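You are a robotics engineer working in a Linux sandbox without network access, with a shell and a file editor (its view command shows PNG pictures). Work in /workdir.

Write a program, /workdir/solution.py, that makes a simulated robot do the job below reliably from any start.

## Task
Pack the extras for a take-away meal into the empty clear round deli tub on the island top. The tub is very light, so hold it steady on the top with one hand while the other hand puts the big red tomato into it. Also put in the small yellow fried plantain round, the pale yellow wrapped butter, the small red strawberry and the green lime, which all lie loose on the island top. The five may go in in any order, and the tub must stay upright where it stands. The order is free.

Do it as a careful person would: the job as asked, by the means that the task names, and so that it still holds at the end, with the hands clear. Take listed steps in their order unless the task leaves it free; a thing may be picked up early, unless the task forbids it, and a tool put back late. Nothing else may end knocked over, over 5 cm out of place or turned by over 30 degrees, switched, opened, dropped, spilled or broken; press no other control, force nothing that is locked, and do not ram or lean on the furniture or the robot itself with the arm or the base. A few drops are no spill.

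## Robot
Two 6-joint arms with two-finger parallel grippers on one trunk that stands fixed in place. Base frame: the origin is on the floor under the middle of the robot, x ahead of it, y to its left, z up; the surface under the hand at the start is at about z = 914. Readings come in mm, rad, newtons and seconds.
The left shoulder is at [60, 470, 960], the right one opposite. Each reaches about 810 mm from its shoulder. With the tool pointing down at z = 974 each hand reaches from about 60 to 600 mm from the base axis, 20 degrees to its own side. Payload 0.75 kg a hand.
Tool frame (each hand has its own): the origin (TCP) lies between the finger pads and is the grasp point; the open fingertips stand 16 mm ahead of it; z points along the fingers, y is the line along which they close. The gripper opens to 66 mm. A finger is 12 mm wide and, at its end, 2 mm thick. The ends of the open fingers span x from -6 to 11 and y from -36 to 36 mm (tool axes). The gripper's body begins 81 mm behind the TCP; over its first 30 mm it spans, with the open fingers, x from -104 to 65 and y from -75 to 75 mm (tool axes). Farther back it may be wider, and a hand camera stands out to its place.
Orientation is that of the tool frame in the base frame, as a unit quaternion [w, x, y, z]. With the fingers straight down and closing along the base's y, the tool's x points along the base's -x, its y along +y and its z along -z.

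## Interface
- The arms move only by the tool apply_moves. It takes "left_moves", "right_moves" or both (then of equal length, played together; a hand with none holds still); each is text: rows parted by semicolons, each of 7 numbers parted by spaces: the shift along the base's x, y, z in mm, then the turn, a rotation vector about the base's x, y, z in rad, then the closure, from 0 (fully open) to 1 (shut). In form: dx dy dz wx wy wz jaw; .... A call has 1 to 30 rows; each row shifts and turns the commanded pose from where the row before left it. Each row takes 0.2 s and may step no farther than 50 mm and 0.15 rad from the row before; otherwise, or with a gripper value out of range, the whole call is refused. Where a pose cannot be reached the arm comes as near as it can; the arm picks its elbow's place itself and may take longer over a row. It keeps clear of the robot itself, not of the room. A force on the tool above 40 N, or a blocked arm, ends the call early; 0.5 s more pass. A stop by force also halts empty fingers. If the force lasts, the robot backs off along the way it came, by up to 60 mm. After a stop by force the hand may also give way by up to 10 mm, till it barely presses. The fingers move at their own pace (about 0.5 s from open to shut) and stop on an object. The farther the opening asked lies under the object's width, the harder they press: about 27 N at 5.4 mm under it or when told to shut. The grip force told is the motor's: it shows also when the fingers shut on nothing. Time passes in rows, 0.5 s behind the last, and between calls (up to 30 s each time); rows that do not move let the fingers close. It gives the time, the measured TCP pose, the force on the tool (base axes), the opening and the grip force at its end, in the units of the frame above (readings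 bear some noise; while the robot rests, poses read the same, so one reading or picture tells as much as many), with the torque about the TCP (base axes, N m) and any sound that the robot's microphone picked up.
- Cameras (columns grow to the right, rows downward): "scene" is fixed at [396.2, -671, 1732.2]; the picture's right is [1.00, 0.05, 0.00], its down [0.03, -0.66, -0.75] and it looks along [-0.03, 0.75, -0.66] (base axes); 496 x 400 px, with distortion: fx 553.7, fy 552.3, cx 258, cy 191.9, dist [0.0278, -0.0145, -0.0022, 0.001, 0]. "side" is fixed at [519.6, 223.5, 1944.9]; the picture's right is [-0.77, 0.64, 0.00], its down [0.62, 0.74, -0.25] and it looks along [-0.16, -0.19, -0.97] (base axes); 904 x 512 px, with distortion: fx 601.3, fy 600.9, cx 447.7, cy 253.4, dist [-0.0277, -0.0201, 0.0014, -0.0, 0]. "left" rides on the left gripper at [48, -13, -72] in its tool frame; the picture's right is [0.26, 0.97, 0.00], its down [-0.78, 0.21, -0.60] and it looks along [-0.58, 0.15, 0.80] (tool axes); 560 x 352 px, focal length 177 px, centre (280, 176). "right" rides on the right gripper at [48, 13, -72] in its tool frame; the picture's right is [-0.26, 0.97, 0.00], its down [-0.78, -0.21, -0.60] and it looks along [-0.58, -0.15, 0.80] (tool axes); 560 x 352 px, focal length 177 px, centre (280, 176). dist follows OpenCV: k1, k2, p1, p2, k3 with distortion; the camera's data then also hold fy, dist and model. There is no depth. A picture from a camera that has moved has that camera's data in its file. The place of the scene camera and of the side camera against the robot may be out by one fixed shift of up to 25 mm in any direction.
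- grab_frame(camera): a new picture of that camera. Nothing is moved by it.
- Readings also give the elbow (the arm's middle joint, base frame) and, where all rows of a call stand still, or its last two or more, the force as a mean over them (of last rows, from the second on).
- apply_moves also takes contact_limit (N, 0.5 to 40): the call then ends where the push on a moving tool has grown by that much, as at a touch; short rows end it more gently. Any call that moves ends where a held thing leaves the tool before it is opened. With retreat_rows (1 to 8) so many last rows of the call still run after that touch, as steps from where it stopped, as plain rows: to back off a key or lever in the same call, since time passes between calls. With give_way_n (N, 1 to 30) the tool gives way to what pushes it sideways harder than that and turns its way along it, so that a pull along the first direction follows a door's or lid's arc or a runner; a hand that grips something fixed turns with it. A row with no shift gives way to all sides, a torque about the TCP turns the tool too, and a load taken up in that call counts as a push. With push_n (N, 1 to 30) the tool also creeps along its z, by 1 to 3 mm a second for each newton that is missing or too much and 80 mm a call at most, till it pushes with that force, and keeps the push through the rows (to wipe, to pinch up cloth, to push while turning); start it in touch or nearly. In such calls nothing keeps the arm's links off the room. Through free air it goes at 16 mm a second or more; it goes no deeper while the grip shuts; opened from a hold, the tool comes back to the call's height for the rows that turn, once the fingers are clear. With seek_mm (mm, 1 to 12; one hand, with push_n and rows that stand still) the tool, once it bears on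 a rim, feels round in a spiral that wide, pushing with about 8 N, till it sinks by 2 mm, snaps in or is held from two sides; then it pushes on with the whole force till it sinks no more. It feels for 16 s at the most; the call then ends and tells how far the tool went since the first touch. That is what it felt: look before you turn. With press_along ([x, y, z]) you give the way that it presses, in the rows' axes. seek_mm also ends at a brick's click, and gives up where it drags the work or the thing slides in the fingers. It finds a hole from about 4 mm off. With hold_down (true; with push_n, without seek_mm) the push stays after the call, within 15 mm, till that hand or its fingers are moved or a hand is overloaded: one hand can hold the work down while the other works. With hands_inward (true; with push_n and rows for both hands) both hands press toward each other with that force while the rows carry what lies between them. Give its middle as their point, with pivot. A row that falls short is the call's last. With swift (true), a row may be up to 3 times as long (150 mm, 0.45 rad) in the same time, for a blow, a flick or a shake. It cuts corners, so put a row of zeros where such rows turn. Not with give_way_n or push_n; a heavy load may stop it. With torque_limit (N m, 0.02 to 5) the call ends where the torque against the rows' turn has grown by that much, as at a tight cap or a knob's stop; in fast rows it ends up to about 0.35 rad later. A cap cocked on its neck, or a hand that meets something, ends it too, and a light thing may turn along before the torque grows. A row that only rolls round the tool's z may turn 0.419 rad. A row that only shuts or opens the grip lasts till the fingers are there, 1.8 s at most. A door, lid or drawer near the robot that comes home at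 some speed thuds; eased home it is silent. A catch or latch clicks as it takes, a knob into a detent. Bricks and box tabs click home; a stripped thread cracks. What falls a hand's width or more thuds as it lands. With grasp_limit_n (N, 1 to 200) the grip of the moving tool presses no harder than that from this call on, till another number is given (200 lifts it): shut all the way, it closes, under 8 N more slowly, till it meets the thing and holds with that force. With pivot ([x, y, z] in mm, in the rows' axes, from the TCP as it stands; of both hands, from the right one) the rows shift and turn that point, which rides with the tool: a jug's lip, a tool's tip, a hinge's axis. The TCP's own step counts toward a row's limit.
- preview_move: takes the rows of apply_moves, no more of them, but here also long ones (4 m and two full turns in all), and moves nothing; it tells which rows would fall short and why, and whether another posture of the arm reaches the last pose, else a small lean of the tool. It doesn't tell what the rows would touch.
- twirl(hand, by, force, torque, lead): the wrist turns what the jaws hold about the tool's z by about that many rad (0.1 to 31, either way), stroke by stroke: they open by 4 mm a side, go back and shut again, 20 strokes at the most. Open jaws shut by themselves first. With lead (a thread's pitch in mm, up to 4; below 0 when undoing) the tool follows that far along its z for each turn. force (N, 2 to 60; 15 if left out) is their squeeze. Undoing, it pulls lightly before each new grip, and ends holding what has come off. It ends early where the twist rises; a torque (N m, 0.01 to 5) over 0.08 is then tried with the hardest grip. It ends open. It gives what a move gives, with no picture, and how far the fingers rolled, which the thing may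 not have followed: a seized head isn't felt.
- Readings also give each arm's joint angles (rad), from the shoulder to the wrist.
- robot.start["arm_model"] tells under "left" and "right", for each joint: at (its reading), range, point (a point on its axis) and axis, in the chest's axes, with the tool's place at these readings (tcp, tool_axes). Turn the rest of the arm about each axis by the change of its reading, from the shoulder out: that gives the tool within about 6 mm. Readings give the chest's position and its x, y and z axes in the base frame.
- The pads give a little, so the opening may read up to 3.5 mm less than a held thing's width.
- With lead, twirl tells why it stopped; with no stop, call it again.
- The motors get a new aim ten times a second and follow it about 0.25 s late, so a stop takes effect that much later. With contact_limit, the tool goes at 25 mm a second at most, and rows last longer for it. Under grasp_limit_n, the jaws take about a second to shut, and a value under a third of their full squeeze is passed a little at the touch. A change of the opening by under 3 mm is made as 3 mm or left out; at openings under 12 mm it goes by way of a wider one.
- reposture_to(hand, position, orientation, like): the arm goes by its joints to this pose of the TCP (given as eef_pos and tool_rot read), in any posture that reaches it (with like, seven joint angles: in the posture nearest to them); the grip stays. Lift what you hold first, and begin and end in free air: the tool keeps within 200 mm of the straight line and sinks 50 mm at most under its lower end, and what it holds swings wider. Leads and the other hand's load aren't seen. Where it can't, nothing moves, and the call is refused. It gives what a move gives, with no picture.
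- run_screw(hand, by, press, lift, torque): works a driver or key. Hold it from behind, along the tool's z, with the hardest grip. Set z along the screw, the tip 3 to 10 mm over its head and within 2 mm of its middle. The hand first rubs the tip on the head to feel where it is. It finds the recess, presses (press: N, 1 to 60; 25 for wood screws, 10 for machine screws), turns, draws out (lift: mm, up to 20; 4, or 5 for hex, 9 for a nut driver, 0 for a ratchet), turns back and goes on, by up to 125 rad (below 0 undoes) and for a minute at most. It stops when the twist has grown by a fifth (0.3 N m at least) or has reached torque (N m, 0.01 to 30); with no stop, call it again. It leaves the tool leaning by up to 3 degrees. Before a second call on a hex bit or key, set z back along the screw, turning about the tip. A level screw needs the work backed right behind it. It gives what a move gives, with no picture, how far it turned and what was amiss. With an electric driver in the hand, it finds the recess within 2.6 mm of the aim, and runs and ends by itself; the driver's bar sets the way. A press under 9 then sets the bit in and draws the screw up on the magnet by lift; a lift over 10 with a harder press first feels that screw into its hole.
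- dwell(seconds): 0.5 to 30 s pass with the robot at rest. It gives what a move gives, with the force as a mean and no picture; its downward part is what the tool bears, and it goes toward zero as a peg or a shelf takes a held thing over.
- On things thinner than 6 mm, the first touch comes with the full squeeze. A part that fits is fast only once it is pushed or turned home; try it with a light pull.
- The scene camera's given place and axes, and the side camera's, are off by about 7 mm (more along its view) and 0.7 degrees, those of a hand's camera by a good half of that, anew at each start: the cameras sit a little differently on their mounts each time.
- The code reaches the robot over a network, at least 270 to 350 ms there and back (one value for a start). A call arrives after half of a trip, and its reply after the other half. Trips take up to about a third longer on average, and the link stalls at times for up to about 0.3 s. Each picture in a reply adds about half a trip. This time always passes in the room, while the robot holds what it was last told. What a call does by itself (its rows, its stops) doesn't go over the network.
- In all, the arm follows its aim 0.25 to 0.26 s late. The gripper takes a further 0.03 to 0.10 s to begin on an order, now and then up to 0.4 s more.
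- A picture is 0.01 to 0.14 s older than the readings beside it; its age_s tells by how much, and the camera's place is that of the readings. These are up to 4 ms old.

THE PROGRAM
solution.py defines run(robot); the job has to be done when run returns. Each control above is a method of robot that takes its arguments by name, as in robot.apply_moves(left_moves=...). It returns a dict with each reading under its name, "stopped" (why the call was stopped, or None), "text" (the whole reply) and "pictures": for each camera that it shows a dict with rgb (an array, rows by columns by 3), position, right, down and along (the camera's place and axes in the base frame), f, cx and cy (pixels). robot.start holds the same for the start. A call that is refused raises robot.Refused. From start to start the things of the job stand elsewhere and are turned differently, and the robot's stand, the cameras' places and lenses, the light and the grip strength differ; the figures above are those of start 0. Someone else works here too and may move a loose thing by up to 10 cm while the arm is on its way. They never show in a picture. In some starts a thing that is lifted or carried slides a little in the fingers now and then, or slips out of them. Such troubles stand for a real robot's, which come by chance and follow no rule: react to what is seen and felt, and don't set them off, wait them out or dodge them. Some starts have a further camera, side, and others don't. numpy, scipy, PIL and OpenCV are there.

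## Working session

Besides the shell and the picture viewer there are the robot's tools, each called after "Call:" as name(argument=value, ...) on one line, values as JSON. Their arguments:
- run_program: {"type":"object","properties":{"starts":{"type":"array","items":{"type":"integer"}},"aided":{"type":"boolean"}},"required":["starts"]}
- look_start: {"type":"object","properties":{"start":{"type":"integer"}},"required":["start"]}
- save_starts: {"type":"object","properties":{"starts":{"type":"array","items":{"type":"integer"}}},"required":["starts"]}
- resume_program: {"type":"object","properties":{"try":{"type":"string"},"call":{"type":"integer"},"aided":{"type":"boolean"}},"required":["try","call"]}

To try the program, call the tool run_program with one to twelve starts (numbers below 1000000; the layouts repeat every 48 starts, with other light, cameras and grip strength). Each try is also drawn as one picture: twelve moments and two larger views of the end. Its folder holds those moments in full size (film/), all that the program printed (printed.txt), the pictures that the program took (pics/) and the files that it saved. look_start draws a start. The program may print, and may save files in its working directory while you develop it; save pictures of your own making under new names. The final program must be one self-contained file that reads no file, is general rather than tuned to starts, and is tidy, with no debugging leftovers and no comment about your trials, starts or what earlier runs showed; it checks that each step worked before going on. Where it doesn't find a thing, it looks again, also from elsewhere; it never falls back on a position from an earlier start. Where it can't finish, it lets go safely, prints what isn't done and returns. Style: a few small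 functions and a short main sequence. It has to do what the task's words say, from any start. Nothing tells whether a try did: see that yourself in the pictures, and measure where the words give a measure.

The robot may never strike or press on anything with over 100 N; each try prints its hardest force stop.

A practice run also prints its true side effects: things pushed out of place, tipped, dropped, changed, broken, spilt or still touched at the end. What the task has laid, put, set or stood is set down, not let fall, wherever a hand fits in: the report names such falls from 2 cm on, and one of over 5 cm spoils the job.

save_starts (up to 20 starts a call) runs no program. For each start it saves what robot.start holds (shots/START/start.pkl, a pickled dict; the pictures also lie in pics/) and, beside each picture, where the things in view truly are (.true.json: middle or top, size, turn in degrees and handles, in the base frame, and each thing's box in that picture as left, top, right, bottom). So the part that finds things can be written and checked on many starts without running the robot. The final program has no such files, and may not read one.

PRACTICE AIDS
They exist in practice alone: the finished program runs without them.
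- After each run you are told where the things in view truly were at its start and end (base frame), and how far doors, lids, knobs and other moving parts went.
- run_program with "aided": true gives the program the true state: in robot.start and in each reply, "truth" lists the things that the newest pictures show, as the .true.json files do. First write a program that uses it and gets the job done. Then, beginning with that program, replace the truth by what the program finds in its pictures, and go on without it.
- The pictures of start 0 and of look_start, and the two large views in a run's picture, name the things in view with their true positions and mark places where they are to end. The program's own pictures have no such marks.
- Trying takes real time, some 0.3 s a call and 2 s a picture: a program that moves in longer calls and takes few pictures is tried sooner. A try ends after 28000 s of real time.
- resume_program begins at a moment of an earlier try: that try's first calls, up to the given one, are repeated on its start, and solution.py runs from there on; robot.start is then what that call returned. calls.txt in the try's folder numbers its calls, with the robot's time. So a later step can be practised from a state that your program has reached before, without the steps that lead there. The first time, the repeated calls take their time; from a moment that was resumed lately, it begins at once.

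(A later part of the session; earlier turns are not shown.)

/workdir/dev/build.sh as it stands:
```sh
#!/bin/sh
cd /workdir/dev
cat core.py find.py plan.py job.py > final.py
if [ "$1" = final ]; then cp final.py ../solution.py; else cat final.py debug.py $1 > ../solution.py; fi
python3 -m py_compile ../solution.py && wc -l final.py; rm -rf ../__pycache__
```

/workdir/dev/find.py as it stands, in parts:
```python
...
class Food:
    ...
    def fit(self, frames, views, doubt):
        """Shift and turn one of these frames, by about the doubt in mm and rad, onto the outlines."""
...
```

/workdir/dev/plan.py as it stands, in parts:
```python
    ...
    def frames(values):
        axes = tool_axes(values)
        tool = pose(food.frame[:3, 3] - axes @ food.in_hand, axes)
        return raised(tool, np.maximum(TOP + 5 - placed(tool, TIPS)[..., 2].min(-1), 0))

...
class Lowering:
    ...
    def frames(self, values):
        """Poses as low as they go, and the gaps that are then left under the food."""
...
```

```bash
cd /workdir/dev; cat find.py
```

```text
# ---------------------------------------------------------------- finding things

def on_map(frame):
    return 0 < frame[0, 3] - MAP_X < MAP_ROWS and 0 < frame[1, 3] - MAP_Y < MAP_COLS


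def over_tub(frame, tub):
    return np.linalg.norm(frame[:2, 3] - tub) < RIM_RADIUS - 8


class Food:
    """One of the five, as an ellipsoid of known size and colour."""

    def __init__(self, name, half, hues, chroma, flat, depth, force, snug):
        self.name, self.half, self.hues, self.chroma = name, np.array(half), hues, chroma
        self.flat = flat                           # its underside, from round (0) to flat (1)
        self.in_hand = np.array([1.5, 0, depth])   # where its middle is held, in tool axes
        self.force = force                         # the grip that holds it without harm, N
        self.snug = snug                           # how far lying low in the tub counts over being let go low
        self.frame, self.packed, self.tries, self.lookalikes = None, False, 0, []

    def mask(self, view):
        own = (view.hue > self.hues[0]) & (view.hue < self.hues[1]) & (view.chroma > self.chroma)
        return cv2.morphologyEx(np.uint8(own), cv2.MORPH_OPEN, np.ones((3, 3)))

    def offness(self, frame, view, rays):
        """How far rays pass from the middle; 1 is on the outline."""
        rays = rays @ frame[:3, :3] / self.half
        eye = (view.pose[:3, 3] - frame[:3, 3]) @ frame[:3, :3] / self.half
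        along = np.minimum(rays @ eye, 0)
        return np.sqrt(np.maximum(eye @ eye - along ** 2 / (rays ** 2).sum(-1), 0))

    def agreement(self, frame, views):
        """Near 1 where the views show its colour inside this outline and none around it."""
        total = weight = 0.0
        for view in views:
            pixels = np.argwhere(view.dark[::3, ::3] == 0) * 3
            off, own = self.offness(frame, view, view.rays(pixels[:, ::-1])), self.mask(view)[tuple(pixels.T)]
            inside, around = own[off < 0.75], own[(off > 1.25) & (off < 1.6)]
            if len(inside) > 1 and len(around) > 1:
                share = min(np.sqrt(len(inside) / 20), 1)
                total, weight = total + share * (inside.mean() - around.mean()), weight + share
        return total / (weight + 0.1 * len(views))

    def sightings(self, views, tub):
        """Frames on the top or in the tub that fit a patch of its colour, each with its agreement."""
        for view in views:
            _, _, stats, middles = cv2.connectedComponentsWithStats(self.mask(view))
            for (area, middle), height in itertools.product(zip(stats[1:, 4], middles[1:]), (0, 20, 40, 60)):
                frame = pose(view.ground(middle[None], TOP + self.half[2] + height)[0], np.eye(3))
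                sight = frame[:3, 3] - view.pose[:3, 3]
                depth = max(sight @ view.pose[:3, 2], 0)
                radius = np.sqrt(area / np.pi * depth ** 3 / np.linalg.norm(sight)) / view.lens[0, 0]
                beside = on_map(frame) and np.linalg.norm(frame[:2, 3] - tub) > FOOT_RADIUS + self.half[0] - 4
                if (0.7 < radius / self.half.mean() < 1.35 and (over_tub(frame, tub) or beside and not height)
                        and all(apart(frame, other) > 40 for other in self.lookalikes)):
                    yield frame, self.agreement(frame, views)

    def note_lookalikes(self, views, tub):
        """Remember other things of its colour and size, so as never to take one of them for it."""
        self.lookalikes = [frame for frame, agreement in self.sightings(views, tub)
                           if agreement > 0.45 and apart(frame, self.frame) > 130 and not over_tub(frame, tub)]

    def strayed(self, views, tub):
        return any(agreement > 0.6 and not over_tub(frame, tub) for frame, agreement in self.sightings(views, tub))

    def find(self, views, tub):
        """Find it anew, or where it was last; gives whether the views show it."""
        frame, around = self.frame, tub if self.frame is None else self.frame[:2, 3]
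        found, agreement = max(self.sightings(views, tub), default=(None, 0),
                               key=lambda seen: seen[1] - np.linalg.norm(seen[0][:2, 3] - around) / 2000)
        if agreement > (0.4 if frame is None else max(self.agreement(frame, views) + 0.15, 0.4)):
            frame = found
        if frame is not None and over_tub(frame, tub):
            frame = self.fit([frame], views, IN_TUB)
        elif frame is not None:
            upright = pose([*frame[:2, 3], TOP + self.half[2]], np.eye(3))
            toppled = pose([*frame[:2, 3], TOP + self.half[0]], turn([0, np.pi / 2, 0]))
            frame = self.fit([upright, toppled] if self.tries > 1 else [upright], views, ON_TOP)
        seen = frame is not None and self.agreement(frame, views) > 0.33
        if seen or not self.packed:
            self.frame, self.packed = frame if seen else None, seen and over_tub(frame, tub)
        return seen

    def outline(self, frame, view):
        """Rays along the edge of its patch of colour, and which of them have bare stone beside them."""
        _, labels = cv2.connectedComponents(self.mask(view))
        pixels = np.argwhere(labels)
        votes = labels[tuple(pixels[self.offness(frame, view, view.rays(pixels[:, ::-1])) < 1].T)]
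        if len(votes) < 12:
            return np.zeros((0, 3)), np.zeros(0, bool)
        patch = np.uint8(labels == np.bincount(votes).argmax())
        edge = cv2.findContours(patch, cv2.RETR_EXTERNAL, cv2.CHAIN_APPROX_NONE)[0][0][::2, 0]
        hiding = (view.dark > 0) | (view.chroma > 13) & (cv2.dilate(patch, np.ones((7, 7))) == 0)
        hiding = cv2.dilate(np.uint8(hiding), np.ones((9, 9)), borderValue=1)
        return view.rays(edge), hiding[edge[:, 1], edge[:, 0]] == 0

    def fit(self, frames, views, doubt):
        """Shift and turn one of these frames, by about the doubt in mm and rad, onto the outlines."""
        outlines = [(view, *self.outline(frames[0], view)) for view in views]

        def moved(change, frame):
            return pose(frame[:3, 3] + change[:3], turn(change[3:]) @ frame[:3, :3])

        def misfit(change, frame):
            parts = [change / doubt]
            for view, rays, free in outlines:
                miss = (self.offness(moved(change, frame), view, rays) - 1) * self.half.mean()
                parts.append(np.arcsinh(np.where(free, miss, np.maximum(miss, 0)) / 1.5) * np.sqrt(8 / (len(miss) + 10)))
            return np.concatenate(parts)

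        fits = [(least_squares(misfit, np.r_[np.zeros(5), yaw * doubt[5] / 3], x_scale=doubt, args=[frame]), frame)
                for frame in frames for yaw in (-0.8, 0.8)]
        best, frame = min(fits, key=lambda fit: fit[0].cost)
        self.cost = [f[0].cost for f in fits] # DEV
        return moved(best.x, frame)


def menu():
    """The five in the order of packing."""
    return [Food("strawberry", (12.5, 12.5, 12.5), (10, 60), 20, flat=0.6, depth=8, force=5, snug=0.25),
            Food("tomato", (29, 29, 25), (10, 60), 20, flat=0.15, depth=11, force=8, snug=0.45),
            Food("butter", (24, 36, 28), (88, 113), 7, flat=0.6, depth=1, force=11, snug=0.8),
            Food("lime", (21.5, 23.5, 20), (113, 145), 18, flat=0, depth=8, force=8, snug=0.8),
            Food("plantain", (19.5, 19.5, 15), (60, 93), 12, flat=1, depth=9, force=7, snug=0.8)]


def tub_evidence(view, top):
    """For each map cell, how well a tub standing there explains where the view differs from the map."""
    grey, weight = view.flat()
    mask = np.float32((weight > 0) & (top.known > 0))
    rest = blurred(grey - top.grey, mask, 1.5)
    sure = cv2.erode(mask, np.ones((5, 5))) / (1 + (cv2.GaussianBlur(top.veins ** 2, (0, 0), 2) / 0.04 ** 2))
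    slopes = np.dstack(np.gradient(rest)) * sure[..., None]
    eye = view.pose[:3, 3] - [MAP_X, MAP_Y, TOP]
    evidence = np.zeros((MAP_ROWS, MAP_COLS), np.float32)
    for radius, height in ((RIM_RADIUS, RIM - TOP), (FOOT_RADIUS, 0)):
        grow = eye[2] / (eye[2] - height)
        warp = np.array([[grow, 0, eye[1] * (1 - grow)], [0, grow, eye[0] * (1 - grow)]])
        level = cv2.warpAffine(slopes, warp, (MAP_COLS, MAP_ROWS), flags=cv2.INTER_LINEAR | cv2.WARP_INVERSE_MAP)
        level = np.pad(np.clip(level, -0.012, 0.012), ((60, 60), (60, 60), (0, 0)))
        for arc in circle(80).reshape(10, 8, 2):
            edge = 0
            for way in np.float32(arc):
                i, j = np.int32(np.round(60 + radius * way))
                edge = edge + level[i:i + MAP_ROWS, j:j + MAP_COLS, 0] * way[0] + level[i:i + MAP_ROWS, j:j + MAP_COLS, 1] * way[1]
            evidence += np.maximum(edge, -0.5 * edge) / 0.04
    return evidence - cv2.blur(evidence, (25, 25))
```

```bash
cd /workdir/dev; cat plan.py; cat job.py
```

```text
# ---------------------------------------------------------------- planning

BODY = np.array([[[-30, -75, -98], [30, 75, -68]], [[-30, -30, -240], [30, 30, -98]],
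                 [[-104, -30, -131], [-30, 30, -90]], [[30, -35, -88], [65, 35, -62]]])   # boxes in tool axes
FINGER = np.array([[[-9, 0, 1], [11, 9, 16]], [[-16, 0, -18], [16, 17, 1]], [[-27, 0, -68], [28, 25, -18]]])
TIPS = np.array([[x, y, 16] for x in (-4, 7) for y in (-35, 35)])


def edges(box):
    lines = [np.linspace(low, high, 2 + (high - low) // 8) for low, high in box.T]
    points = np.stack(np.meshgrid(*lines), -1).reshape(-1, 3)
    return points[((points == box[0]) | (points == box[1])).sum(1) > 1]


def hand_points(width):
    """Points along the edges of the hand at this opening, in tool axes."""
    back = np.arange(0, 85, 4)
    fingers = [np.c_[x, side * (width / 2 + y), 16 - back] for side in (-1, 1) for y in (0 * back, 2 + 0.45 * back)
               for x in (np.maximum(-4 - 0.35 * back, -27), 0 * back, np.minimum(7 + 0.34 * back, 28))]
    return np.vstack(fingers + [edges(box) for box in BODY])


def skin(food, frame):
    """Points all over a food that lies at this frame."""
    up = np.linspace(-1, 1, 160)
    around, girth = 2.4 * np.arange(160), np.sqrt(1 - up ** 2)
    heights = np.clip(up + food.flat * (up - 0.65), -1, 1.2)
    return placed(frame, np.c_[girth * np.cos(around), girth * np.sin(around), heights] * food.half)


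def relief(tub, foods):
    """For each map cell, the height of what stands there."""
    x, y = np.ogrid[MAP_X:MAP_X + MAP_ROWS, MAP_Y:MAP_Y + MAP_COLS]
    radii = [FOOT_RADIUS - WALL, RIM_RADIUS - WALL, RIM_RADIUS + 2, RIM_RADIUS + 2.1]
    heights = np.interp(np.hypot(x - tub[0], y - tub[1]), radii, [FLOOR, RIM, RIM, TOP])
    for food in foods:
        form = food.frame[:3, :3] / food.half ** 2 @ food.frame[:3, :3].T
        dx, dy = x - food.frame[0, 3], y - food.frame[1, 3]
        slant = form[2, 0] * dx + form[2, 1] * dy
        bulge = slant ** 2 - form[2, 2] * (form[0, 0] * dx ** 2 + 2 * form[0, 1] * dx * dy + form[1, 1] * dy ** 2 - 1)
        heights = np.maximum(heights, (bulge > 0) * (food.frame[2, 3] + (np.sqrt(np.abs(bulge)) - slant) / form[2, 2]))
    return np.float32(heights)


def widened(heights, margin):
    return cv2.dilate(heights, cv2.getStructuringElement(cv2.MORPH_ELLIPSE, (2 * margin + 1, 2 * margin + 1)))


def sunk(frames, points, heights):
    """For each pose, how deep the points that ride with it lie under the relief."""
    x, y, z = np.moveaxis(placed(frames, points), -1, 0)
    return (heights[np.int32(x - MAP_X + 0.5).clip(0, MAP_ROWS - 1), np.int32(y - MAP_Y + 0.5).clip(0, MAP_COLS - 1)] - z).max(-1)


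def crowding(frames, points, holds, width):
    """How deep the points at these poses, or on their way down to them, reach into the room of the holding hand."""
    finger = FINGER + [0, width / 2, 0] + [[-3], [3]]
    boxes = np.vstack([BODY + [[-14], [14]], finger, finger[:, ::-1] * [1, -1, 1]])
    x, y, z = np.concatenate([placed(np.float32(np.linalg.inv(holds) @ raised(frames, height)), np.float32(points[start::3]))
                              for start, height in enumerate((0, 25, 60))], axis=1).T.copy()
    inside = [np.minimum(np.minimum(half[0] - np.abs(x - middle[0]), half[1] - np.abs(y - middle[1])), half[2] - np.abs(z - middle[2])).max(0)
              for middle, half in zip(np.float32(boxes.mean(1)), np.float32(np.ptp(boxes, axis=1) / 2))]
    return np.maximum(inside, 0).sum(0)


def awkwardness(arm, frames, rise):
    """The cost of poses from which the hand has to rise so far."""
    yaw = np.abs(yaw_of(frames))
    return (5 * (arm.strain(frames) + arm.strain(raised(frames, rise))) + 200 * np.maximum(yaw - 2.7, 0)
            + 0.7 * yaw + 12 * (1 + frames[:, 2, 2]))


def near(frame, low, high):
    """Bounds narrowed to about the lean and yaw of a pose, if one is given."""
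    if frame is None:
        return low, high
    angles = tool_angles(frame[:3, :3])
    return np.r_[angles - [0.1, 0.1, 0.3], low[3:]], np.r_[angles + [0.1, 0.1, 0.3], high[3:]]


def plan_grasp(arm, food, heights, like=None):
    """A pose with the food just behind the fingertips, and its cost."""
    points, heights = hand_points(66), widened(heights, 7)

    def frames(values):
        axes = tool_axes(values)
        tool = pose(food.frame[:3, 3] - axes @ food.in_hand, axes)
        return raised(tool, np.maximum(TOP + 5 - placed(tool, TIPS)[..., 2].min(-1), 0))

    def cost(values):
        tool = frames(values)
        width = 2 * np.linalg.norm(tool[:, :3, 1] @ food.frame[:3, :3] * food.half, axis=1)
        return (awkwardness(arm, tool, 25) + 5 * np.maximum(sunk(tool, points, heights), 0)
                + 2 * (width - 2 * food.half[0]) * (food.half[1] > 1.1 * food.half[0]) + 30 * np.abs(tool[:, 2, 1]))

    values, least = search(cost, *near(like, [-0.3, -1, -2.7], [1, 1, 2.7]))
    return frames(values), least


class Lowering:
    """Rates the ways of lowering a held food into the tub: it is to come to lie low, and by the wall."""

    LOW, HIGH = [-0.6, -1, -2.7, -1, -1], [1, 1, 2.7, 1, 1]   # leans, yaw and the place in the tub

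    def __init__(self, arm, food, grip, tub, heights):
        self.arm, self.food, self.grip, self.tub = arm, food, grip, tub
        self.load, self.hand = skin(food, grip), hand_points(2 * np.linalg.norm(grip[1, :3] * food.half) + 5)
        self.heights, self.wide = heights, widened(heights, 2)

    def frames(self, values):
        """Poses as low as they go, and the gaps that are then left under the food."""
        axes = tool_axes(values[:, :3])
        place = values[:, 3:5] / np.maximum(np.hypot(*values.T[3:5]), 1)[:, None] * (RIM_RADIUS - 2 - self.food.half[0])
        tool = pose(np.c_[self.tub + place, np.zeros(len(values))] - axes @ self.grip[:3, 3], axes)
        resting = sunk(tool, self.load, self.heights)
        height = np.maximum(resting + 2, sunk(tool, self.hand, self.wide) + 1)
        return raised(tool, height), height - resting

    def cost(self, values, hold=None):
        tool, gap = self.frames(values)
        cost = (tool @ self.grip)[:, 2, 3] - FLOOR - self.food.snug * gap + 2 * np.maximum(gap - 35, 0)
        cost += 22 * np.abs(np.hypot(*values.T[3:5]) - 0.95) + awkwardness(self.arm, tool, 25)
        if hold:
            cost += 5 * crowding(tool, np.vstack([self.hand, self.load]), *hold)
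        return cost

    def best(self, hold=None, like=None):
        """The pose at which to let go, the gap under the food, and the cost."""
        values, least = search(lambda values: self.cost(values, hold), *near(like, self.LOW, self.HIGH))
        tool, gap = self.frames(values[None])
        return tool[0], gap[0], least


def pinches(tub, values):
    """Poses that pinch the tub's wall, by bearing, lean along the wall, and side of the camera."""
    bearing, lean, flip = values.T
    outward = np.c_[np.cos(bearing), np.sin(bearing), 0 * bearing]
    along, up = np.cross(UP, outward), 0.99 * UP + 0.14 * outward
    ahead = np.sin(lean)[:, None] * along - np.cos(lean)[:, None] * up
    closing = np.cross(along, up) * np.where(flip > 0, -1, 1)[:, None] * np.where(lean > 0, -1, 1)[:, None]
    tip = np.r_[tub, RIM] + (RIM_RADIUS - 1.5) * outward - (3 + 7 * np.cos(lean) ** 2)[:, None] * up + 12 * np.sin(lean)[:, None] * along
    return pose(tip - 16 * ahead, np.stack([np.cross(closing, ahead), closing, ahead], -1))


def presses(tub, values):
    """Poses that lay the open fingers on the rim, by bearing and lean."""
    bearing, lean = values.T
    axes = tool_axes(np.c_[lean * np.cos(bearing), lean * np.sin(bearing), bearing])
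    touch = np.r_[tub, RIM] - 41 * np.c_[np.cos(bearing), np.sin(bearing), 0 * bearing]
    return pose(touch - axes @ [10, 0, 5], axes)


def plan_hold(holder, lowering):
    """A hold on the tub that leaves the other hand room: its pose and opening, and the cost of both hands."""
    body, heights, plans = np.vstack([edges(box) for box in BODY]), widened(lowering.heights, 6), []
    for poses, width, low, high, extra in ((pinches, 4, [-np.pi, -1.1, -1], [np.pi, 1.1, 0.5], 0), (presses, 66, [-1.6, 1.15], [1.6, 1.35], 25)):
        def cost(values):
            holds = poses(lowering.tub, values[:, 5:])
            return (lowering.cost(values, (holds, width)) + 5 * np.maximum(sunk(holds, body, heights) + 4, 0)
                    + 5 * holder.strain(holds) + 200 * np.maximum(np.abs(yaw_of(holds)) - 2.7, 0))

        values, least = search(cost, lowering.LOW + low, lowering.HIGH + high)
        plans.append(((poses(lowering.tub, values[None, 5:])[0], width), least + extra))
    return min(plans, key=lambda plan: plan[1])


def plan_look(arm, point):
    """A pose from which the hand's camera looks down on a point as steeply as the arm allows."""
    sight = np.array([-50, 0, 170])

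    def frames(values):
        axes = tool_axes(values)
        return pose(point - axes @ (arm.mount[:3, 3] + sight), axes)

    return frames(search(lambda values: awkwardness(arm, frames(values), 20) + 0.15 * (tool_axes(values) @ sight)[:, 2],
                         [-0.3, -1, -2], [1, 1, 2])[0])


def plan_handover(arm, partner, heights, bare):
    """A pose that sets the held food down on free top where the other hand reaches it."""
    room = cv2.distanceTransform(np.uint8((bare > 0) & (heights <= TOP)), cv2.DIST_L2, 5)
    points, load, heights = hand_points(66), skin(arm.load, arm.grip), np.maximum(widened(heights, 10), TOP)

    def frames(values):
        tool = pose(np.c_[values[:, :2], 0 * values[:, 0]], turn(values[:, 2:] * UP) @ arm.pose[:3, :3])
        return raised(tool, TOP + 2 - placed(tool, load)[..., 2].min(1))

    def cost(values):
        tool = frames(values)
        return (awkwardness(arm, tool, 25) + 5 * np.maximum(sunk(tool, points, heights), 0)
                + 0.5 * np.maximum(70 - room[tuple(np.int32(values[:, :2] - [MAP_X, MAP_Y]).T)], 0)
                + 0.15 * np.maximum(np.linalg.norm(values[:, :2] - partner.shoulder[:2], axis=1) - 560, 0))

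    return frames(search(cost, [280, -250, -1.5], [600, 250, 1.5])[0][None])[0]


# ---------------------------------------------------------------- the job

class Job:
    """What is known of the top, and the steps of packing."""

    def __init__(self, robot):
        self.robot = robot
        self.arms = [Arm(robot, "left"), Arm(robot, "right")]
        self.foods = menu()
        self.tub = self.top = self.scene_pose = None
        self.holder = None   # the arm that is at the tub to steady it

    def other(self, arm):
        return self.arms[arm is self.arms[0]]

    def heights(self, without=None):
        loads = [without] + [arm.load for arm in self.arms]
        return relief(self.tub, [food for food in self.foods if food.frame is not None and food not in loads])

    # looking

    def scene(self):
        view = View(self.robot.grab_frame(camera="scene")["pictures"]["scene"])
        view.pose = view.pose if self.scene_pose is None else self.scene_pose
        return view

    def look(self, arm):
        view = arm.snap()
        if self.top.place(view, 50):
            arm.trust(view)
        return view

    def tour(self, top, shift):
        """Pictures from above the top by both hands, each with its matches and its place as read."""
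        shots = []
        for arm in self.arms:
            for x, y, z, lean in ((270, 120, 1120, 0.15), (420, 160, 1110, 0.4), (290, 340, 1120, 0.15)):
                arm.move(pose([x + shift, (y - shift) * arm.outward, z], tool_axes([lean, -0.1 * arm.outward, -0.2 * arm.outward])))
                view = arm.snap()
                matches = top.place(view)
                if matches:
                    arm.trust(view)
                    shots.append((view, matches, (arm.read @ arm.mount)[:3, 3]))
            self.park(arm)
        if len(shots) < 2:
            raise Setback("the cameras do not show the island top")
        return zip(*shots)

    def survey(self, shift):
        """Map the top, from places shifted by so many mm, and find the tub and the foods."""
        scene, rough, first = self.scene(), TopMap(), self.top is None
        rough.add(scene)
        views, matches, places = self.tour(rough, shift)
        adjust(scene, views, matches, places)
        self.scene_pose, self.top, views = scene.pose, TopMap(), [scene, *views]
        for view in views:
            self.top.add(view)
        self.top.bare = rough.bare
        for arm in self.arms:
            arm.error[:3, 3] = 0
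        self.find_tub(views, 130)
        for food in self.foods:
            if (not food.packed or food.strayed(views, self.tub)) and food.find(views, self.tub) and first:
                food.note_lookalikes(views, self.tub)

    def find_tub(self, views, far=25):
        """Find the tub no farther than this from where it was; gives how far it has moved."""
        evidence = sum(tub_evidence(view, self.top) for view in views)
        if self.tub is not None:
            x, y = np.ogrid[MAP_X:MAP_X + MAP_ROWS, MAP_Y:MAP_Y + MAP_COLS]
            doubt = np.interp(np.hypot(x - self.tub[0], y - self.tub[1]), [0, 4, 12, far, far + 5], [0, 1, 3, 3, 50])
            evidence = evidence - doubt * np.sqrt(len(views))
        before, self.tub = self.tub, np.unravel_index(evidence.argmax(), evidence.shape) + np.array([MAP_X, MAP_Y], float)
        shift = self.tub - (self.tub if before is None else before)
        for food in self.foods:
            if food.packed:
                food.frame[:2, 3] += shift
        return np.linalg.norm(shift)

    def follow(self, food, views):
        """Find a loose food again; gives how far it has moved."""
        before = food.frame
        if not food.find(views, self.tub) or food.packed:
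            raise Setback(f"the {food.name} is not where it was")
        return apart(food.frame, before)

    # moving

    def clear(self, arm, frames):
        """The height of the TCP from which the open hand and its load clear all things at these poses."""
        points = np.vstack([hand_points(66)] + ([skin(arm.load, arm.grip) + [0, 0, 15]] if arm.load else []))
        return (frames[..., 2, 3] + sunk(frames, points, np.maximum(widened(self.heights(), 15), TALLEST))).max() + 12

    def travel(self, arm, target):
        """Go clear of all things to this pose, or to above it."""
        level = self.clear(arm, np.array([arm.pose, *arm.path(target, 15)]))
        arm.rise(level - arm.pose[2, 3])
        arm.move(raised(target, max(level - target[2, 3], 0)))

    def park(self, arm):
        place = pose([290, 420 * arm.outward, 1130], tool_axes([0.3, 0, 0]))
        if np.linalg.norm(arm.pose[:3, 3] - place[:3, 3]) > 25:
            arm.rise(1080 - arm.pose[2, 3])
            arm.move(place, 45)

    def let_go(self, arm, gap=6):
        """Open a little, rise and open fully. Fingers that jam against the tub's wall first go higher."""
        width = min(arm.width + gap, 66)
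        for _ in range(3):
            arm.open_to(width)
            if arm.width > width - 1.5:
                break
            arm.open_to(0)
            arm.rise(8, pace=4, fine=True)
        if arm.load:
            arm.load.frame, arm.load = arm.pose @ arm.grip, None
        arm.rise(25, pace=10, fine=True)
        arm.rise(self.clear(arm, arm.pose) - arm.pose[2, 3])
        arm.open_to(66)

    # steps

    def pick(self, arm, food):
        self.park(self.other(arm))
        for _ in range(4):
            grasp, cost = plan_grasp(arm, food, self.heights(food))
            if cost > HOPELESS:
                raise Setback(f"the {food.name} is out of reach")
            self.travel(arm, raised(grasp, 60))
            if self.follow(food, [self.look(arm), self.scene()]) < 12:
                break
        else:
            raise Setback(f"the {food.name} does not lie still")
        grasp, _ = plan_grasp(arm, food, self.heights(food), grasp)
        arm.hover(grasp, max(food.half[2] + 15 - food.in_hand[2], 25))
        if food.agreement(food.frame, [arm.snap()]) < 0.45:
            raise Setback(f"the {food.name} is not between the fingers")
        if arm.lower(grasp) > 2 + 4 * food.tries:
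            raise Setback(f"the fingers do not get round the {food.name}")
        arm.force = food.force
        arm.open_to(0)
        arm.load, arm.grip = food, np.linalg.inv(arm.pose) @ food.frame
        arm.grip[1, 3] = 0
        self.check_grip(arm)
        arm.rise(25, pace=12, fine=True)
        self.check_grip(arm)

    @staticmethod
    def holds(arm):
        return arm.load is not None and 0.6 < arm.width / (2 * arm.load.half[0]) < 1.35

    def check_grip(self, arm):
        if not self.holds(arm):
            raise Setback(f"the {arm.load.name} is not in the hand")

    def set_down(self, arm):
        place = plan_handover(arm, self.other(arm), self.heights(), self.top.bare)
        self.travel(arm, place)
        self.look(arm)
        self.check_grip(arm)
        arm.hover(place)
        arm.lower(place)
        self.let_go(arm)

    def lowering(self, arm, food):
        grip = arm.grip if arm.load else pose(food.in_hand, tool_axes([0, 0, np.pi / 2]))
        return Lowering(arm, food, grip, self.tub, self.heights(food))

    def hold_tub(self, holder, arm):
        """Take hold of the tub, out of the other hand's way; gives the hold, or None if it is out of reach."""
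        self.travel(arm, pose([self.tub[0] - 80, self.tub[1] + 230 * arm.outward, 1000], tool_axes([0.15, -0.15 * arm.outward, 0])))
        self.check_grip(arm)
        for _ in range(3):
            before, (hold, width), cost = self.tub, *plan_hold(holder, self.lowering(arm, arm.load))
            if cost > HOPELESS + 100:
                print("Not done: the other hand does not reach the tub to steady it.")
                return None
            self.holder = holder
            holder.open_to(max(width, 30))
            self.travel(holder, raised(hold, 45))
            if self.find_tub([self.look(holder), self.scene()]) < 10:
                break
        hold[:2, 3] += self.tub - before
        holder.hover(hold)
        if width < 66:
            holder.lower(hold)
            holder.force = 5
            holder.open_to(0)
        else:
            holder.lower(raised(hold, 5))
            holder.send([np.zeros(6)] * 10, push_n=2, press_along=[0, 0, -1], hold_down=True)
        if abs(holder.pose[2, 3] - hold[2, 3]) > 14 or width < 66 and not 1.5 < holder.width < 12:
            raise Setback("the fingers missed the tub")
        return holder.pose, width

    def release_tub(self):
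        if self.holder:
            self.park(self.other(self.holder))
            self.let_go(self.holder, 18)
            self.holder = None

    def put_in(self, arm, hold=None):
        food = arm.load
        for _ in range(3):
            release, _, _ = self.lowering(arm, food).best(hold)
            self.travel(arm, release)
            view = self.look(arm)
            if hold or self.find_tub([view, self.scene()]) < 10:
                break
        self.check_grip(arm)
        release, gap, _ = self.lowering(arm, food).best(hold, release)
        arm.hover(release)
        arm.lower(release)
        self.check_grip(arm)
        self.let_go(arm)
        food.frame, food.packed = raised(food.frame, -gap), True

    def check_packed(self, arm, food):
        self.travel(arm, plan_look(arm, np.r_[self.tub, RIM]))
        views = [self.look(arm), self.scene()]
        self.find_tub(views)
        for upper in self.foods:
            if upper is not food and upper.packed and upper.frame[2, 3] > RIM - 22:
                upper.find(views, self.tub)
        if not (food.find(views, self.tub) and food.packed):
            raise Setback(f"the {food.name} is not seen in the tub")

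    def pack(self, food):
        """Put one food in, with the hand that gets it lowest; the other hand brings it over if need be."""
        food.tries += 1
        if food.frame is None:
            raise Setback(f"the {food.name} is not in sight")
        costs = {arm: plan_grasp(arm, food, self.heights(food))[1] for arm in self.arms}
        reaches = {arm: costs[arm] < min(costs.values()) + 8 for arm in self.arms}
        arm = min(self.arms, key=lambda arm: self.lowering(arm, food).best()[2] + 8 * (not reaches[arm]))
        partner = self.other(arm)
        if not reaches[arm]:
            self.pick(partner, food)
            self.set_down(partner)
        self.pick(arm, food)
        hold = self.hold_tub(partner, arm) if food.name == "tomato" else None
        self.put_in(arm, hold)
        self.release_tub()
        self.check_packed(partner if hold else arm, food)

    def free_hands(self):
        """Let go of the tub, set down what is held, and bring both hands clear."""
        for arm in self.arms:
            if self.holds(arm):
                arm.rise(self.clear(arm, arm.pose) - arm.pose[2, 3])
            elif arm is not self.holder and (arm.jaw or arm.pose[2, 3] < 1080):
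                self.let_go(arm, 6 if arm.width > 12 else 20)
        self.release_tub()
        for arm in sorted(self.arms, key=self.holds):
            if arm.load:
                self.set_down(arm)
            self.park(arm)

    def waiting(self):
        """The foods that are still to be packed; one that gives trouble waits for the others."""
        return sorted((food for food in self.foods if not food.packed and food.tries < 6), key=lambda food: food.tries // 3)


def attempt(step, *arguments):
    """Whether the step worked."""
    try:
        step(*arguments)
        return True
    except Setback as setback:
        print("Setback:", setback)
        return False


def run(robot):
    job = Job(robot)
    for shift in [0, 20, -20, 40] * 4:
        if attempt(job.survey, shift):
            if not job.waiting():
                break
            all(attempt(job.pack, food) for food in job.waiting())
        any(attempt(job.free_hands) for _ in range(3))
    for food in job.foods:
        if not food.packed:
            print(f"Not done: the {food.name} is not in the tub.")
```

```bash
cd /workdir/dev; cat debug.py; echo ------; cat x1.py; echo ------; cat e.py; cat w.sh; ls ../runs | tail -30
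```

```text
# ================================================================ development only
import pickle as _pickle, time as _time, traceback as _tb, functools as _ft
np.set_printoptions(precision=1, suppress=True, linewidth=220)
_CALLS = []
_T, _LOG, _S = {}, [], dict(calls=0, t=0, job=None)


class _Robot:
    def __init__(s, robot):
        s._r = robot; s.start = robot.start; s.Refused = robot.Refused; s._note(robot.start)

    def _note(s, reply):
        for t in reply.get("truth") or []:
            for key in ("deli tub", "tomato", "strawberry", "butter", "lime", "plantain"):
                if key in t["name"]: _T[key] = t
        _S["t"] = reply.get("time_s", _S["t"])

    def __getattr__(s, name):
        def call(**k):
            _S["calls"] += 1
            reply = getattr(s._r, name)(**k); s._note(reply)
            _CALLS.append((name, k, {a: b for a, b in reply.items() if a not in ("pictures", "truth")}, dict(_T)))
            if name == "grab_frame" and k["camera"] != "scene" and _S["job"]:
                arm = [a for a in _S["job"].arms if a.side == k["camera"]][0]
                _S["creep"] = np.array(reply["pictures"][arm.side]["position"]) - (arm.read @ _S.setdefault("m" + arm.side, _S["m0"][arm.side]))[:3, 3]
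            if reply.get("stopped"): _say("STOPPED", reply["stopped"][:150], *[(reply[s + "_eef_pos"], reply[s + "_contact_force"]) for s in ("left", "right") if s + "_moves" in k])
            for line in reply.get("text", "").split("\n"):
                if any(w in line.lower() for w in ("short", "sound", "thud", "heard", "itself")): _say("TEXT", line[:200])
            return reply
        return call


_OUT = open("log.txt", "w")
_print = print


def _say(*a): _print("[%3d %3.0fs]" % (_S["calls"], _S["t"]), *a, flush=True, file=_OUT)


def print(*a):
    _say("PRINT", *a); _print("[%d]" % _S["calls"], *[str(x)[-400:] for x in a])


def _state(job):
    tub = np.array(_T["deli tub"]["centre"][:2]) if _T else None
    if job.tub is None: return
    out = "tub %s" % job.tub + ("" if tub is None else " err %s tilt %s" % (job.tub - tub, _T["deli tub"]["tilt"]))
    for f in job.foods:
        if f.frame is None: out += " | %s None" % f.name[:4]; continue
        out += " | %s " % f.name[:4]
        if f.packed: out += "IN%s" % np.round(f.frame[:3, 3] - [*job.tub, TOP])
        if f.name in _T:
            c = np.array(_T[f.name]["centre"])
            out += ("true%s" % (c - [*tub, TOP])) if f.packed else "e%s" % np.round(f.frame[:3, 3] - c)
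        elif not f.packed: out += "%s" % np.round(f.frame[:3, 3])
    _say(out)


def _wrap(cls, name, before=None, after=None):
    plain = getattr(cls, name)

    @_ft.wraps(plain)
    def call(*a, **k):
        if before: before(*a, **k)
        result = plain(*a, **k)
        if after: after(result, *a, **k)
        return result
    setattr(cls, name, call)


def _names(a): return [getattr(x, "side", None) or getattr(x, "name", "") for x in a]


def _keep(view, tag):
    job = _S["job"]
    _LOG.append(dict(tag=tag, call=_S["calls"], rgb=cv2.imencode(".png", view.rgb)[1], lens=view.lens, view=view, truth=dict(_T),
                     hands=[(a.pose, a.width, a.load and a.load.name, a.grip, a.mount) for a in job.arms] if job else None,
                     foods={f.name: (None if f.frame is None else f.frame.copy(), f.packed) for f in job.foods} if job else None,
                     tub=job and job.tub))


def _settle():
    for entry in _LOG:
        if "view" in entry: entry["pose"] = entry.pop("view").pose


_wrap(Job, "__init__", after=lambda r, job, robot: _S.update(job=job, m0={a.side: np.linalg.inv(a.read) @ View(robot.start["pictures"][a.side]).pose for a in job.arms}))
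for _n in ("pack", "pick", "set_down", "hold_tub", "put_in", "check_packed", "free_hands", "look_again"):
    if hasattr(Job, _n): _wrap(Job, _n, before=lambda job, *a, n=_n, **k: (_settle(), _say("==" if n in ("pack", "free_hands") else "--", n, *_names(a))))
for _n in ("survey", "check_packed"):
    _wrap(Job, _n, after=lambda r, job, *a: _state(job))
_wrap(Job, "scene", after=lambda v, job: _keep(v, "scene"))
_wrap(Arm, "snap", after=lambda v, arm: _keep(v, arm.side))
_wrap(Job, "survey", before=lambda job, s: _say("== survey"),
      after=lambda r, job, s: _S.setdefault("top", (np.float16(job.top.grey), np.float16(job.top.weight), job.top.bare, job.scene_pose)))
_wrap(TopMap, "place", after=lambda r, top, view, *a: None if r else _say("NOT PLACED"))
_wrap(Arm, "trust", before=lambda arm, view: _S.update(e=arm.error),
      after=lambda r, arm, view: _say("   look", arm.side, "jump", arm.error[:3, 3] - _S["e"][:3, 3], np.degrees(turn_of(_S["e"][:3, :3].T @ arm.error[:3, :3]))))
_wrap(Arm, "lower", after=lambda r, arm, target, *a: _say("   lowered", arm.side, target[:3, 3] - [*_S["job"].tub, TOP], "ang", np.degrees(tool_angles(target[:3, :3])).round(), "err", arm.pose[:3, 3] - target[:3, 3], np.degrees(turn_of(arm.pose[:3, :3] @ target[:3, :3].T)), "F %.0f" % np.linalg.norm(_CALLS[-1][2][arm.side + "_contact_force"]),
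      *(["load", (arm.pose @ arm.grip)[:3, 3] - [*_S["job"].tub, TOP], "true", np.array(_T[arm.load.name]["centre"]) - [*_T["deli tub"]["centre"][:2], TOP] if _T else ""] if arm.load else [])))
_wrap(Arm, "open_to", after=lambda r, arm, w: w < 66 and _say("   jaw", arm.side, "%.1f" % w, "->", arm.width, _CALLS[-1][2][arm.side + "_grasp_force"]))
_wrap(Job, "follow", after=lambda r, job, f, views: _say("   follow", f.name, "moved %.1f agree %.2f" % (r, f.agreement(f.frame, views)), f.frame[:3, 3] - (_T[f.name]["centre"] if _T else 0)))
_wrap(Job, "find_tub", after=lambda r, job, views, *a: _say("   tub moved %.1f" % r, job.tub - (_T["deli tub"]["centre"][:2] if _T else 0), "tilt", _T and (_T["deli tub"]["tilt"], _T["deli tub"]["yaw"], _T["deli tub"]["centre"]),
      ["%.1f/%.1f" % (e[tuple(np.int32(job.tub - [MAP_X, MAP_Y]))], e.max()) for e in _S.pop("ev")]))
_plain_evidence = tub_evidence


def tub_evidence(*a):
    e = _plain_evidence(*a); _S.setdefault("ev", []).append(e); return e


_plain_run = run


def run(robot):
    t0 = _time.time()
    try:
        _plain_run(_Robot(robot))
    except Exception:
        print(_tb.format_exc())
    _settle()
    _say("end; cpu %.0f real %.0f" % (_time.process_time(), _time.time() - t0))
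    _pickle.dump((_LOG, _S.get("top")), open("log.pkl", "wb"))
    _pickle.dump((robot.start, _CALLS), open("calls.pkl", "wb"))

_wrap(Arm, "move", after=lambda r, arm, t, pace=30, fine=False: pace <= 20 and _say("     moved err", arm.pose[:3, 3] - t[:3, 3], "slack", arm.slack))
_wrap(Food, "agreement", after=lambda r, f, frame, views: len(views) == 1 and _say("   between %.2f" % r))
------


def _plain_run(robot):
    global GRIP_FORCE
    job = Job(robot); job.survey()
    x, y = _T["deli tub"]["centre"][:2]
    GRIP_FORCE = FORCES[min(FORCES, key=lambda k: np.hypot(k[0] - x, k[1] - y))]
    print("force", GRIP_FORCE)
    food = job.foods[2]
    arm = min(job.arms, key=lambda arm: plan_grasp(arm, food, job.heights(food))[1])
    def trial(food, arm):
        job.pick(arm, food); start = arm.pose
        def tell(): 
            t = _T[food.name]; return " | w %.1f f %.1f dz %.0f tilt %d" % (arm.width, _CALLS[-1][2][arm.side + "_grasp_force"], t["centre"][2] - arm.pose[2, 3], t["tilt"])
        out = tell()
        arm.move(pose(start[:3, 3] + [-20, 0, 15], start[:3, :3]), 30); out += tell()
        arm.move(start, 30); out += tell()
        arm.lower(raised(arm.pose, TOP + food.half[2] + 1 - (arm.pose @ arm.grip)[2, 3])); job.let_go(arm)
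        print(food.name, "depth", food.in_hand[2], out, "after", _T[food.name]["tilt"])
    for depth in (-5, 1, -5, 1, 8):
        food.in_hand[2] = depth
        if not attempt(trial, food, arm): attempt(job.free_hands)
    for food in job.foods:
        if food.name != "butter":
            arm = min(job.arms, key=lambda arm: plan_grasp(arm, food, job.heights(food))[1])
            if not attempt(trial, food, arm): attempt(job.free_hands)
    job.free_hands()
FORCES = {(444,72):5,(518,38):9,(465,122):14,(510,131):27}
------
# end states and setbacks of runs
import pickle,sys,glob,re,numpy as np
for run in sorted(glob.glob('/workdir/runs/'+sys.argv[1]+'*'),key=lambda r:(r.split('_')[0],int(r.split('start')[1]))):
    try: start,C=pickle.load(open(run+'/calls.pkl','rb'))
    except Exception: print(run,'no data'); continue
    T0,T=C[0][3],C[-1][3]; tub=np.array(T['deli tub']['centre']); 
    first=[c[3]['deli tub']['centre'] for c in C if 'deli tub' in c[3]][0]
    out='%-14s %3d tub %4.0f t%d yaw %3d'%(run.split('/')[-1],len(C),np.linalg.norm(tub[:2]-first[:2]),max(c[3]['deli tub']['tilt'] for c in C if 'deli tub' in c[3]),(T['deli tub']['yaw']-[c[3]['deli tub']['yaw'] for c in C if 'deli tub' in c[3]][0]+180)%360-180)
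    for n in ('strawberry','tomato','butter','lime','plantain'):
        c=np.array(T[n]['centre'])-[*tub[:2],914]; out+=' | %s r%3.0f z%3.0f'%(n[0],np.hypot(*c[:2]),c[2])
    L=open(run+'/log.txt').read()
    print(out,[re.sub(r'\[ *(\d+) .*?\] PRINT (Setback: )?(the )?',r'\1 ',l)[:50] for l in L.split('\n') if 'PRINT' in l])
#!/bin/sh
# w.sh RUN from to
awk -v a=$2 -v b=$3 '{split($0,x,/[][ ]+/); if (x[2]>=a && x[2]<=b) print}' /workdir/runs/$1/log.txt | cut -c1-${4:-230}
016_start15
016_start2
016_start3
016_start8
017_start0
017_start15
017_start20
017_start8
018_start20
018_start8
019_start0
019_start1
019_start17
019_start20
019_start3
019_start4
019_start5
019_start6
020_start1
020_start11
020_start13
020_start21
020_start23
020_start33
020_start34
020_start36
020_start5
020_start6
020_start7
020_start9
```

```bash
cd /workdir/dev; python3 - <<'E'
s=open('find.py').read()
s=s.replace('''        best, frame = min(fits, key=lambda fit: fit[0].cost)
        self.cost = [f[0].cost for f in fits] # DEV
''','''        best, frame = min(fits, key=lambda fit: fit[0].cost * (1 if fit[1] is frames[0] else 1.2))
''')
s=s.replace('"""Shift and turn one of these frames, by about the doubt in mm and rad, onto the outlines."""','"""Shift and turn one of these frames, the first by preference, onto the outlines by about the doubt."""')
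open('find.py','w').write(s)
E
./build.sh; ./w.sh 020_start34 60 135 170 | grep -v moved
```

```text
1049 final.py
[ 61 113s]    look right jump [ 4.2 -1.1  3.6] [-2.9 -3.4  0.4]
[ 66 120s]    lowered right [ 43.6 -32.1  81.6] ang [27. 51. 53.] err [-0.1 -0.6 -0. ] [-0.2  0.5  0.7] F 16
[ 67 122s]    jaw right 0.0 -> 2.1 14.0
[ 67 122s] -- put_in left 
[ 70 129s]    look left jump [-2.4 -3.6 -4.8] [ 6.  -1.2  0.8]
[ 74 135s]    lowered left [-16.2  20.6  85.4] ang [ 16. -33. 120.] err [ 0.9 -0.   1.8] [ 0.2 -0.1 -0.4] F 30 load [-12.1  14.1  79.5] true [-10.  22.  77.]
[ 75 136s]    jaw left 62.2 -> 62.1 0.0
[ 81 148s]    jaw right 20.1 -> 19.9 0.0
[ 83 150s] -- check_packed right tomato
[ 86 158s]    look right jump [-4.4  1.2 -2.9] [ 3.   3.4 -0.4]
[ 87 158s] tub [532.   1.] err [-1.  6.] tilt 0 | stra IN[18. 20. 17.]true[ 26. -13.  15.] | toma IN[-6.  6. 34.]true[-7. 11. 28.] | butt e[-4.  3. -5.] | lime e[0. 1. 1.
[ 87 158s] == pack butter
[ 87 158s] -- pick right butter
[ 89 168s]    look right jump [-1.5  1.5 -3. ] [-5.  -0.9 -1.4]
[ 92 171s]    between 0.91
[ 97 178s]    lowered right [-115.5 -165.5   28.8] ang [-1. -0. 24.] err [ 0.3 -0.6 -0.2] [ 0.5  0.2 -0.1] F 11
[ 98 180s]    jaw right 0.0 -> 45.6 7.8
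[ 99 182s] -- put_in right 
[100 184s] STOPPED stopped in row 3 (right hand): the held thing left the tool; the commanded pose is now the measured one ([417.6, -167.3, 1052.7], [7.1, 6.2, 7.0])
[100 184s] PRINT Setback: the butter slipped from the fingers
[100 184s] == free_hands
[101 185s]    jaw right 40.4 -> 40.3 0.0
[104 190s] == survey
[107 194s]    look left jump [2.5 1.5 5.9] [-6.1  1.6 -1.9]
[109 197s]    look left jump [-0.5  0.6 -0.1] [0.1 0.6 1.3]
[111 201s]    look left jump [-3.9  3.3 -1.2] [-0.   1.4 -0.7]
[114 206s]    look right jump [-1.8 -1.5  0.3] [ 0.5  1.4 -0.3]
[116 210s]    look right jump [ 2.7  0.6 -2. ] [-0.1 -0.7  0.9]
[118 213s]    look right jump [-1.4  0.5  0.7] [-0.4 -0.4 -0.7]
[119 216s] tub [530.   0.] err [-3.  5.] tilt 0 | stra IN[18. 20. 17.]true[ 26. -13.  15.] | toma IN[-6.  6. 34.]true[-7. 11. 28.] | butt e[-2.  4.  3.] | lime e[1. 2. 1.
[119 216s] == pack butter
[119 216s] -- pick right butter
[121 224s]    look right jump [-0.8  4.8  0.6] [ 0.  -1.6  0.2]
[124 228s]    between 0.73
[129 234s]    lowered right [-113.2 -226.6   29.4] ang [ 0.  0. 63.] err [-0.8  0.1 -1.6] [-0.1  0.1 -0.2] F 10
[130 236s]    jaw right 0.0 -> 59.1 7.6
[131 237s] -- put_in right 
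[134 242s]    look right jump [ 0.3 -2.8  3.5] [ 1.1 -0.8  0.9]
```

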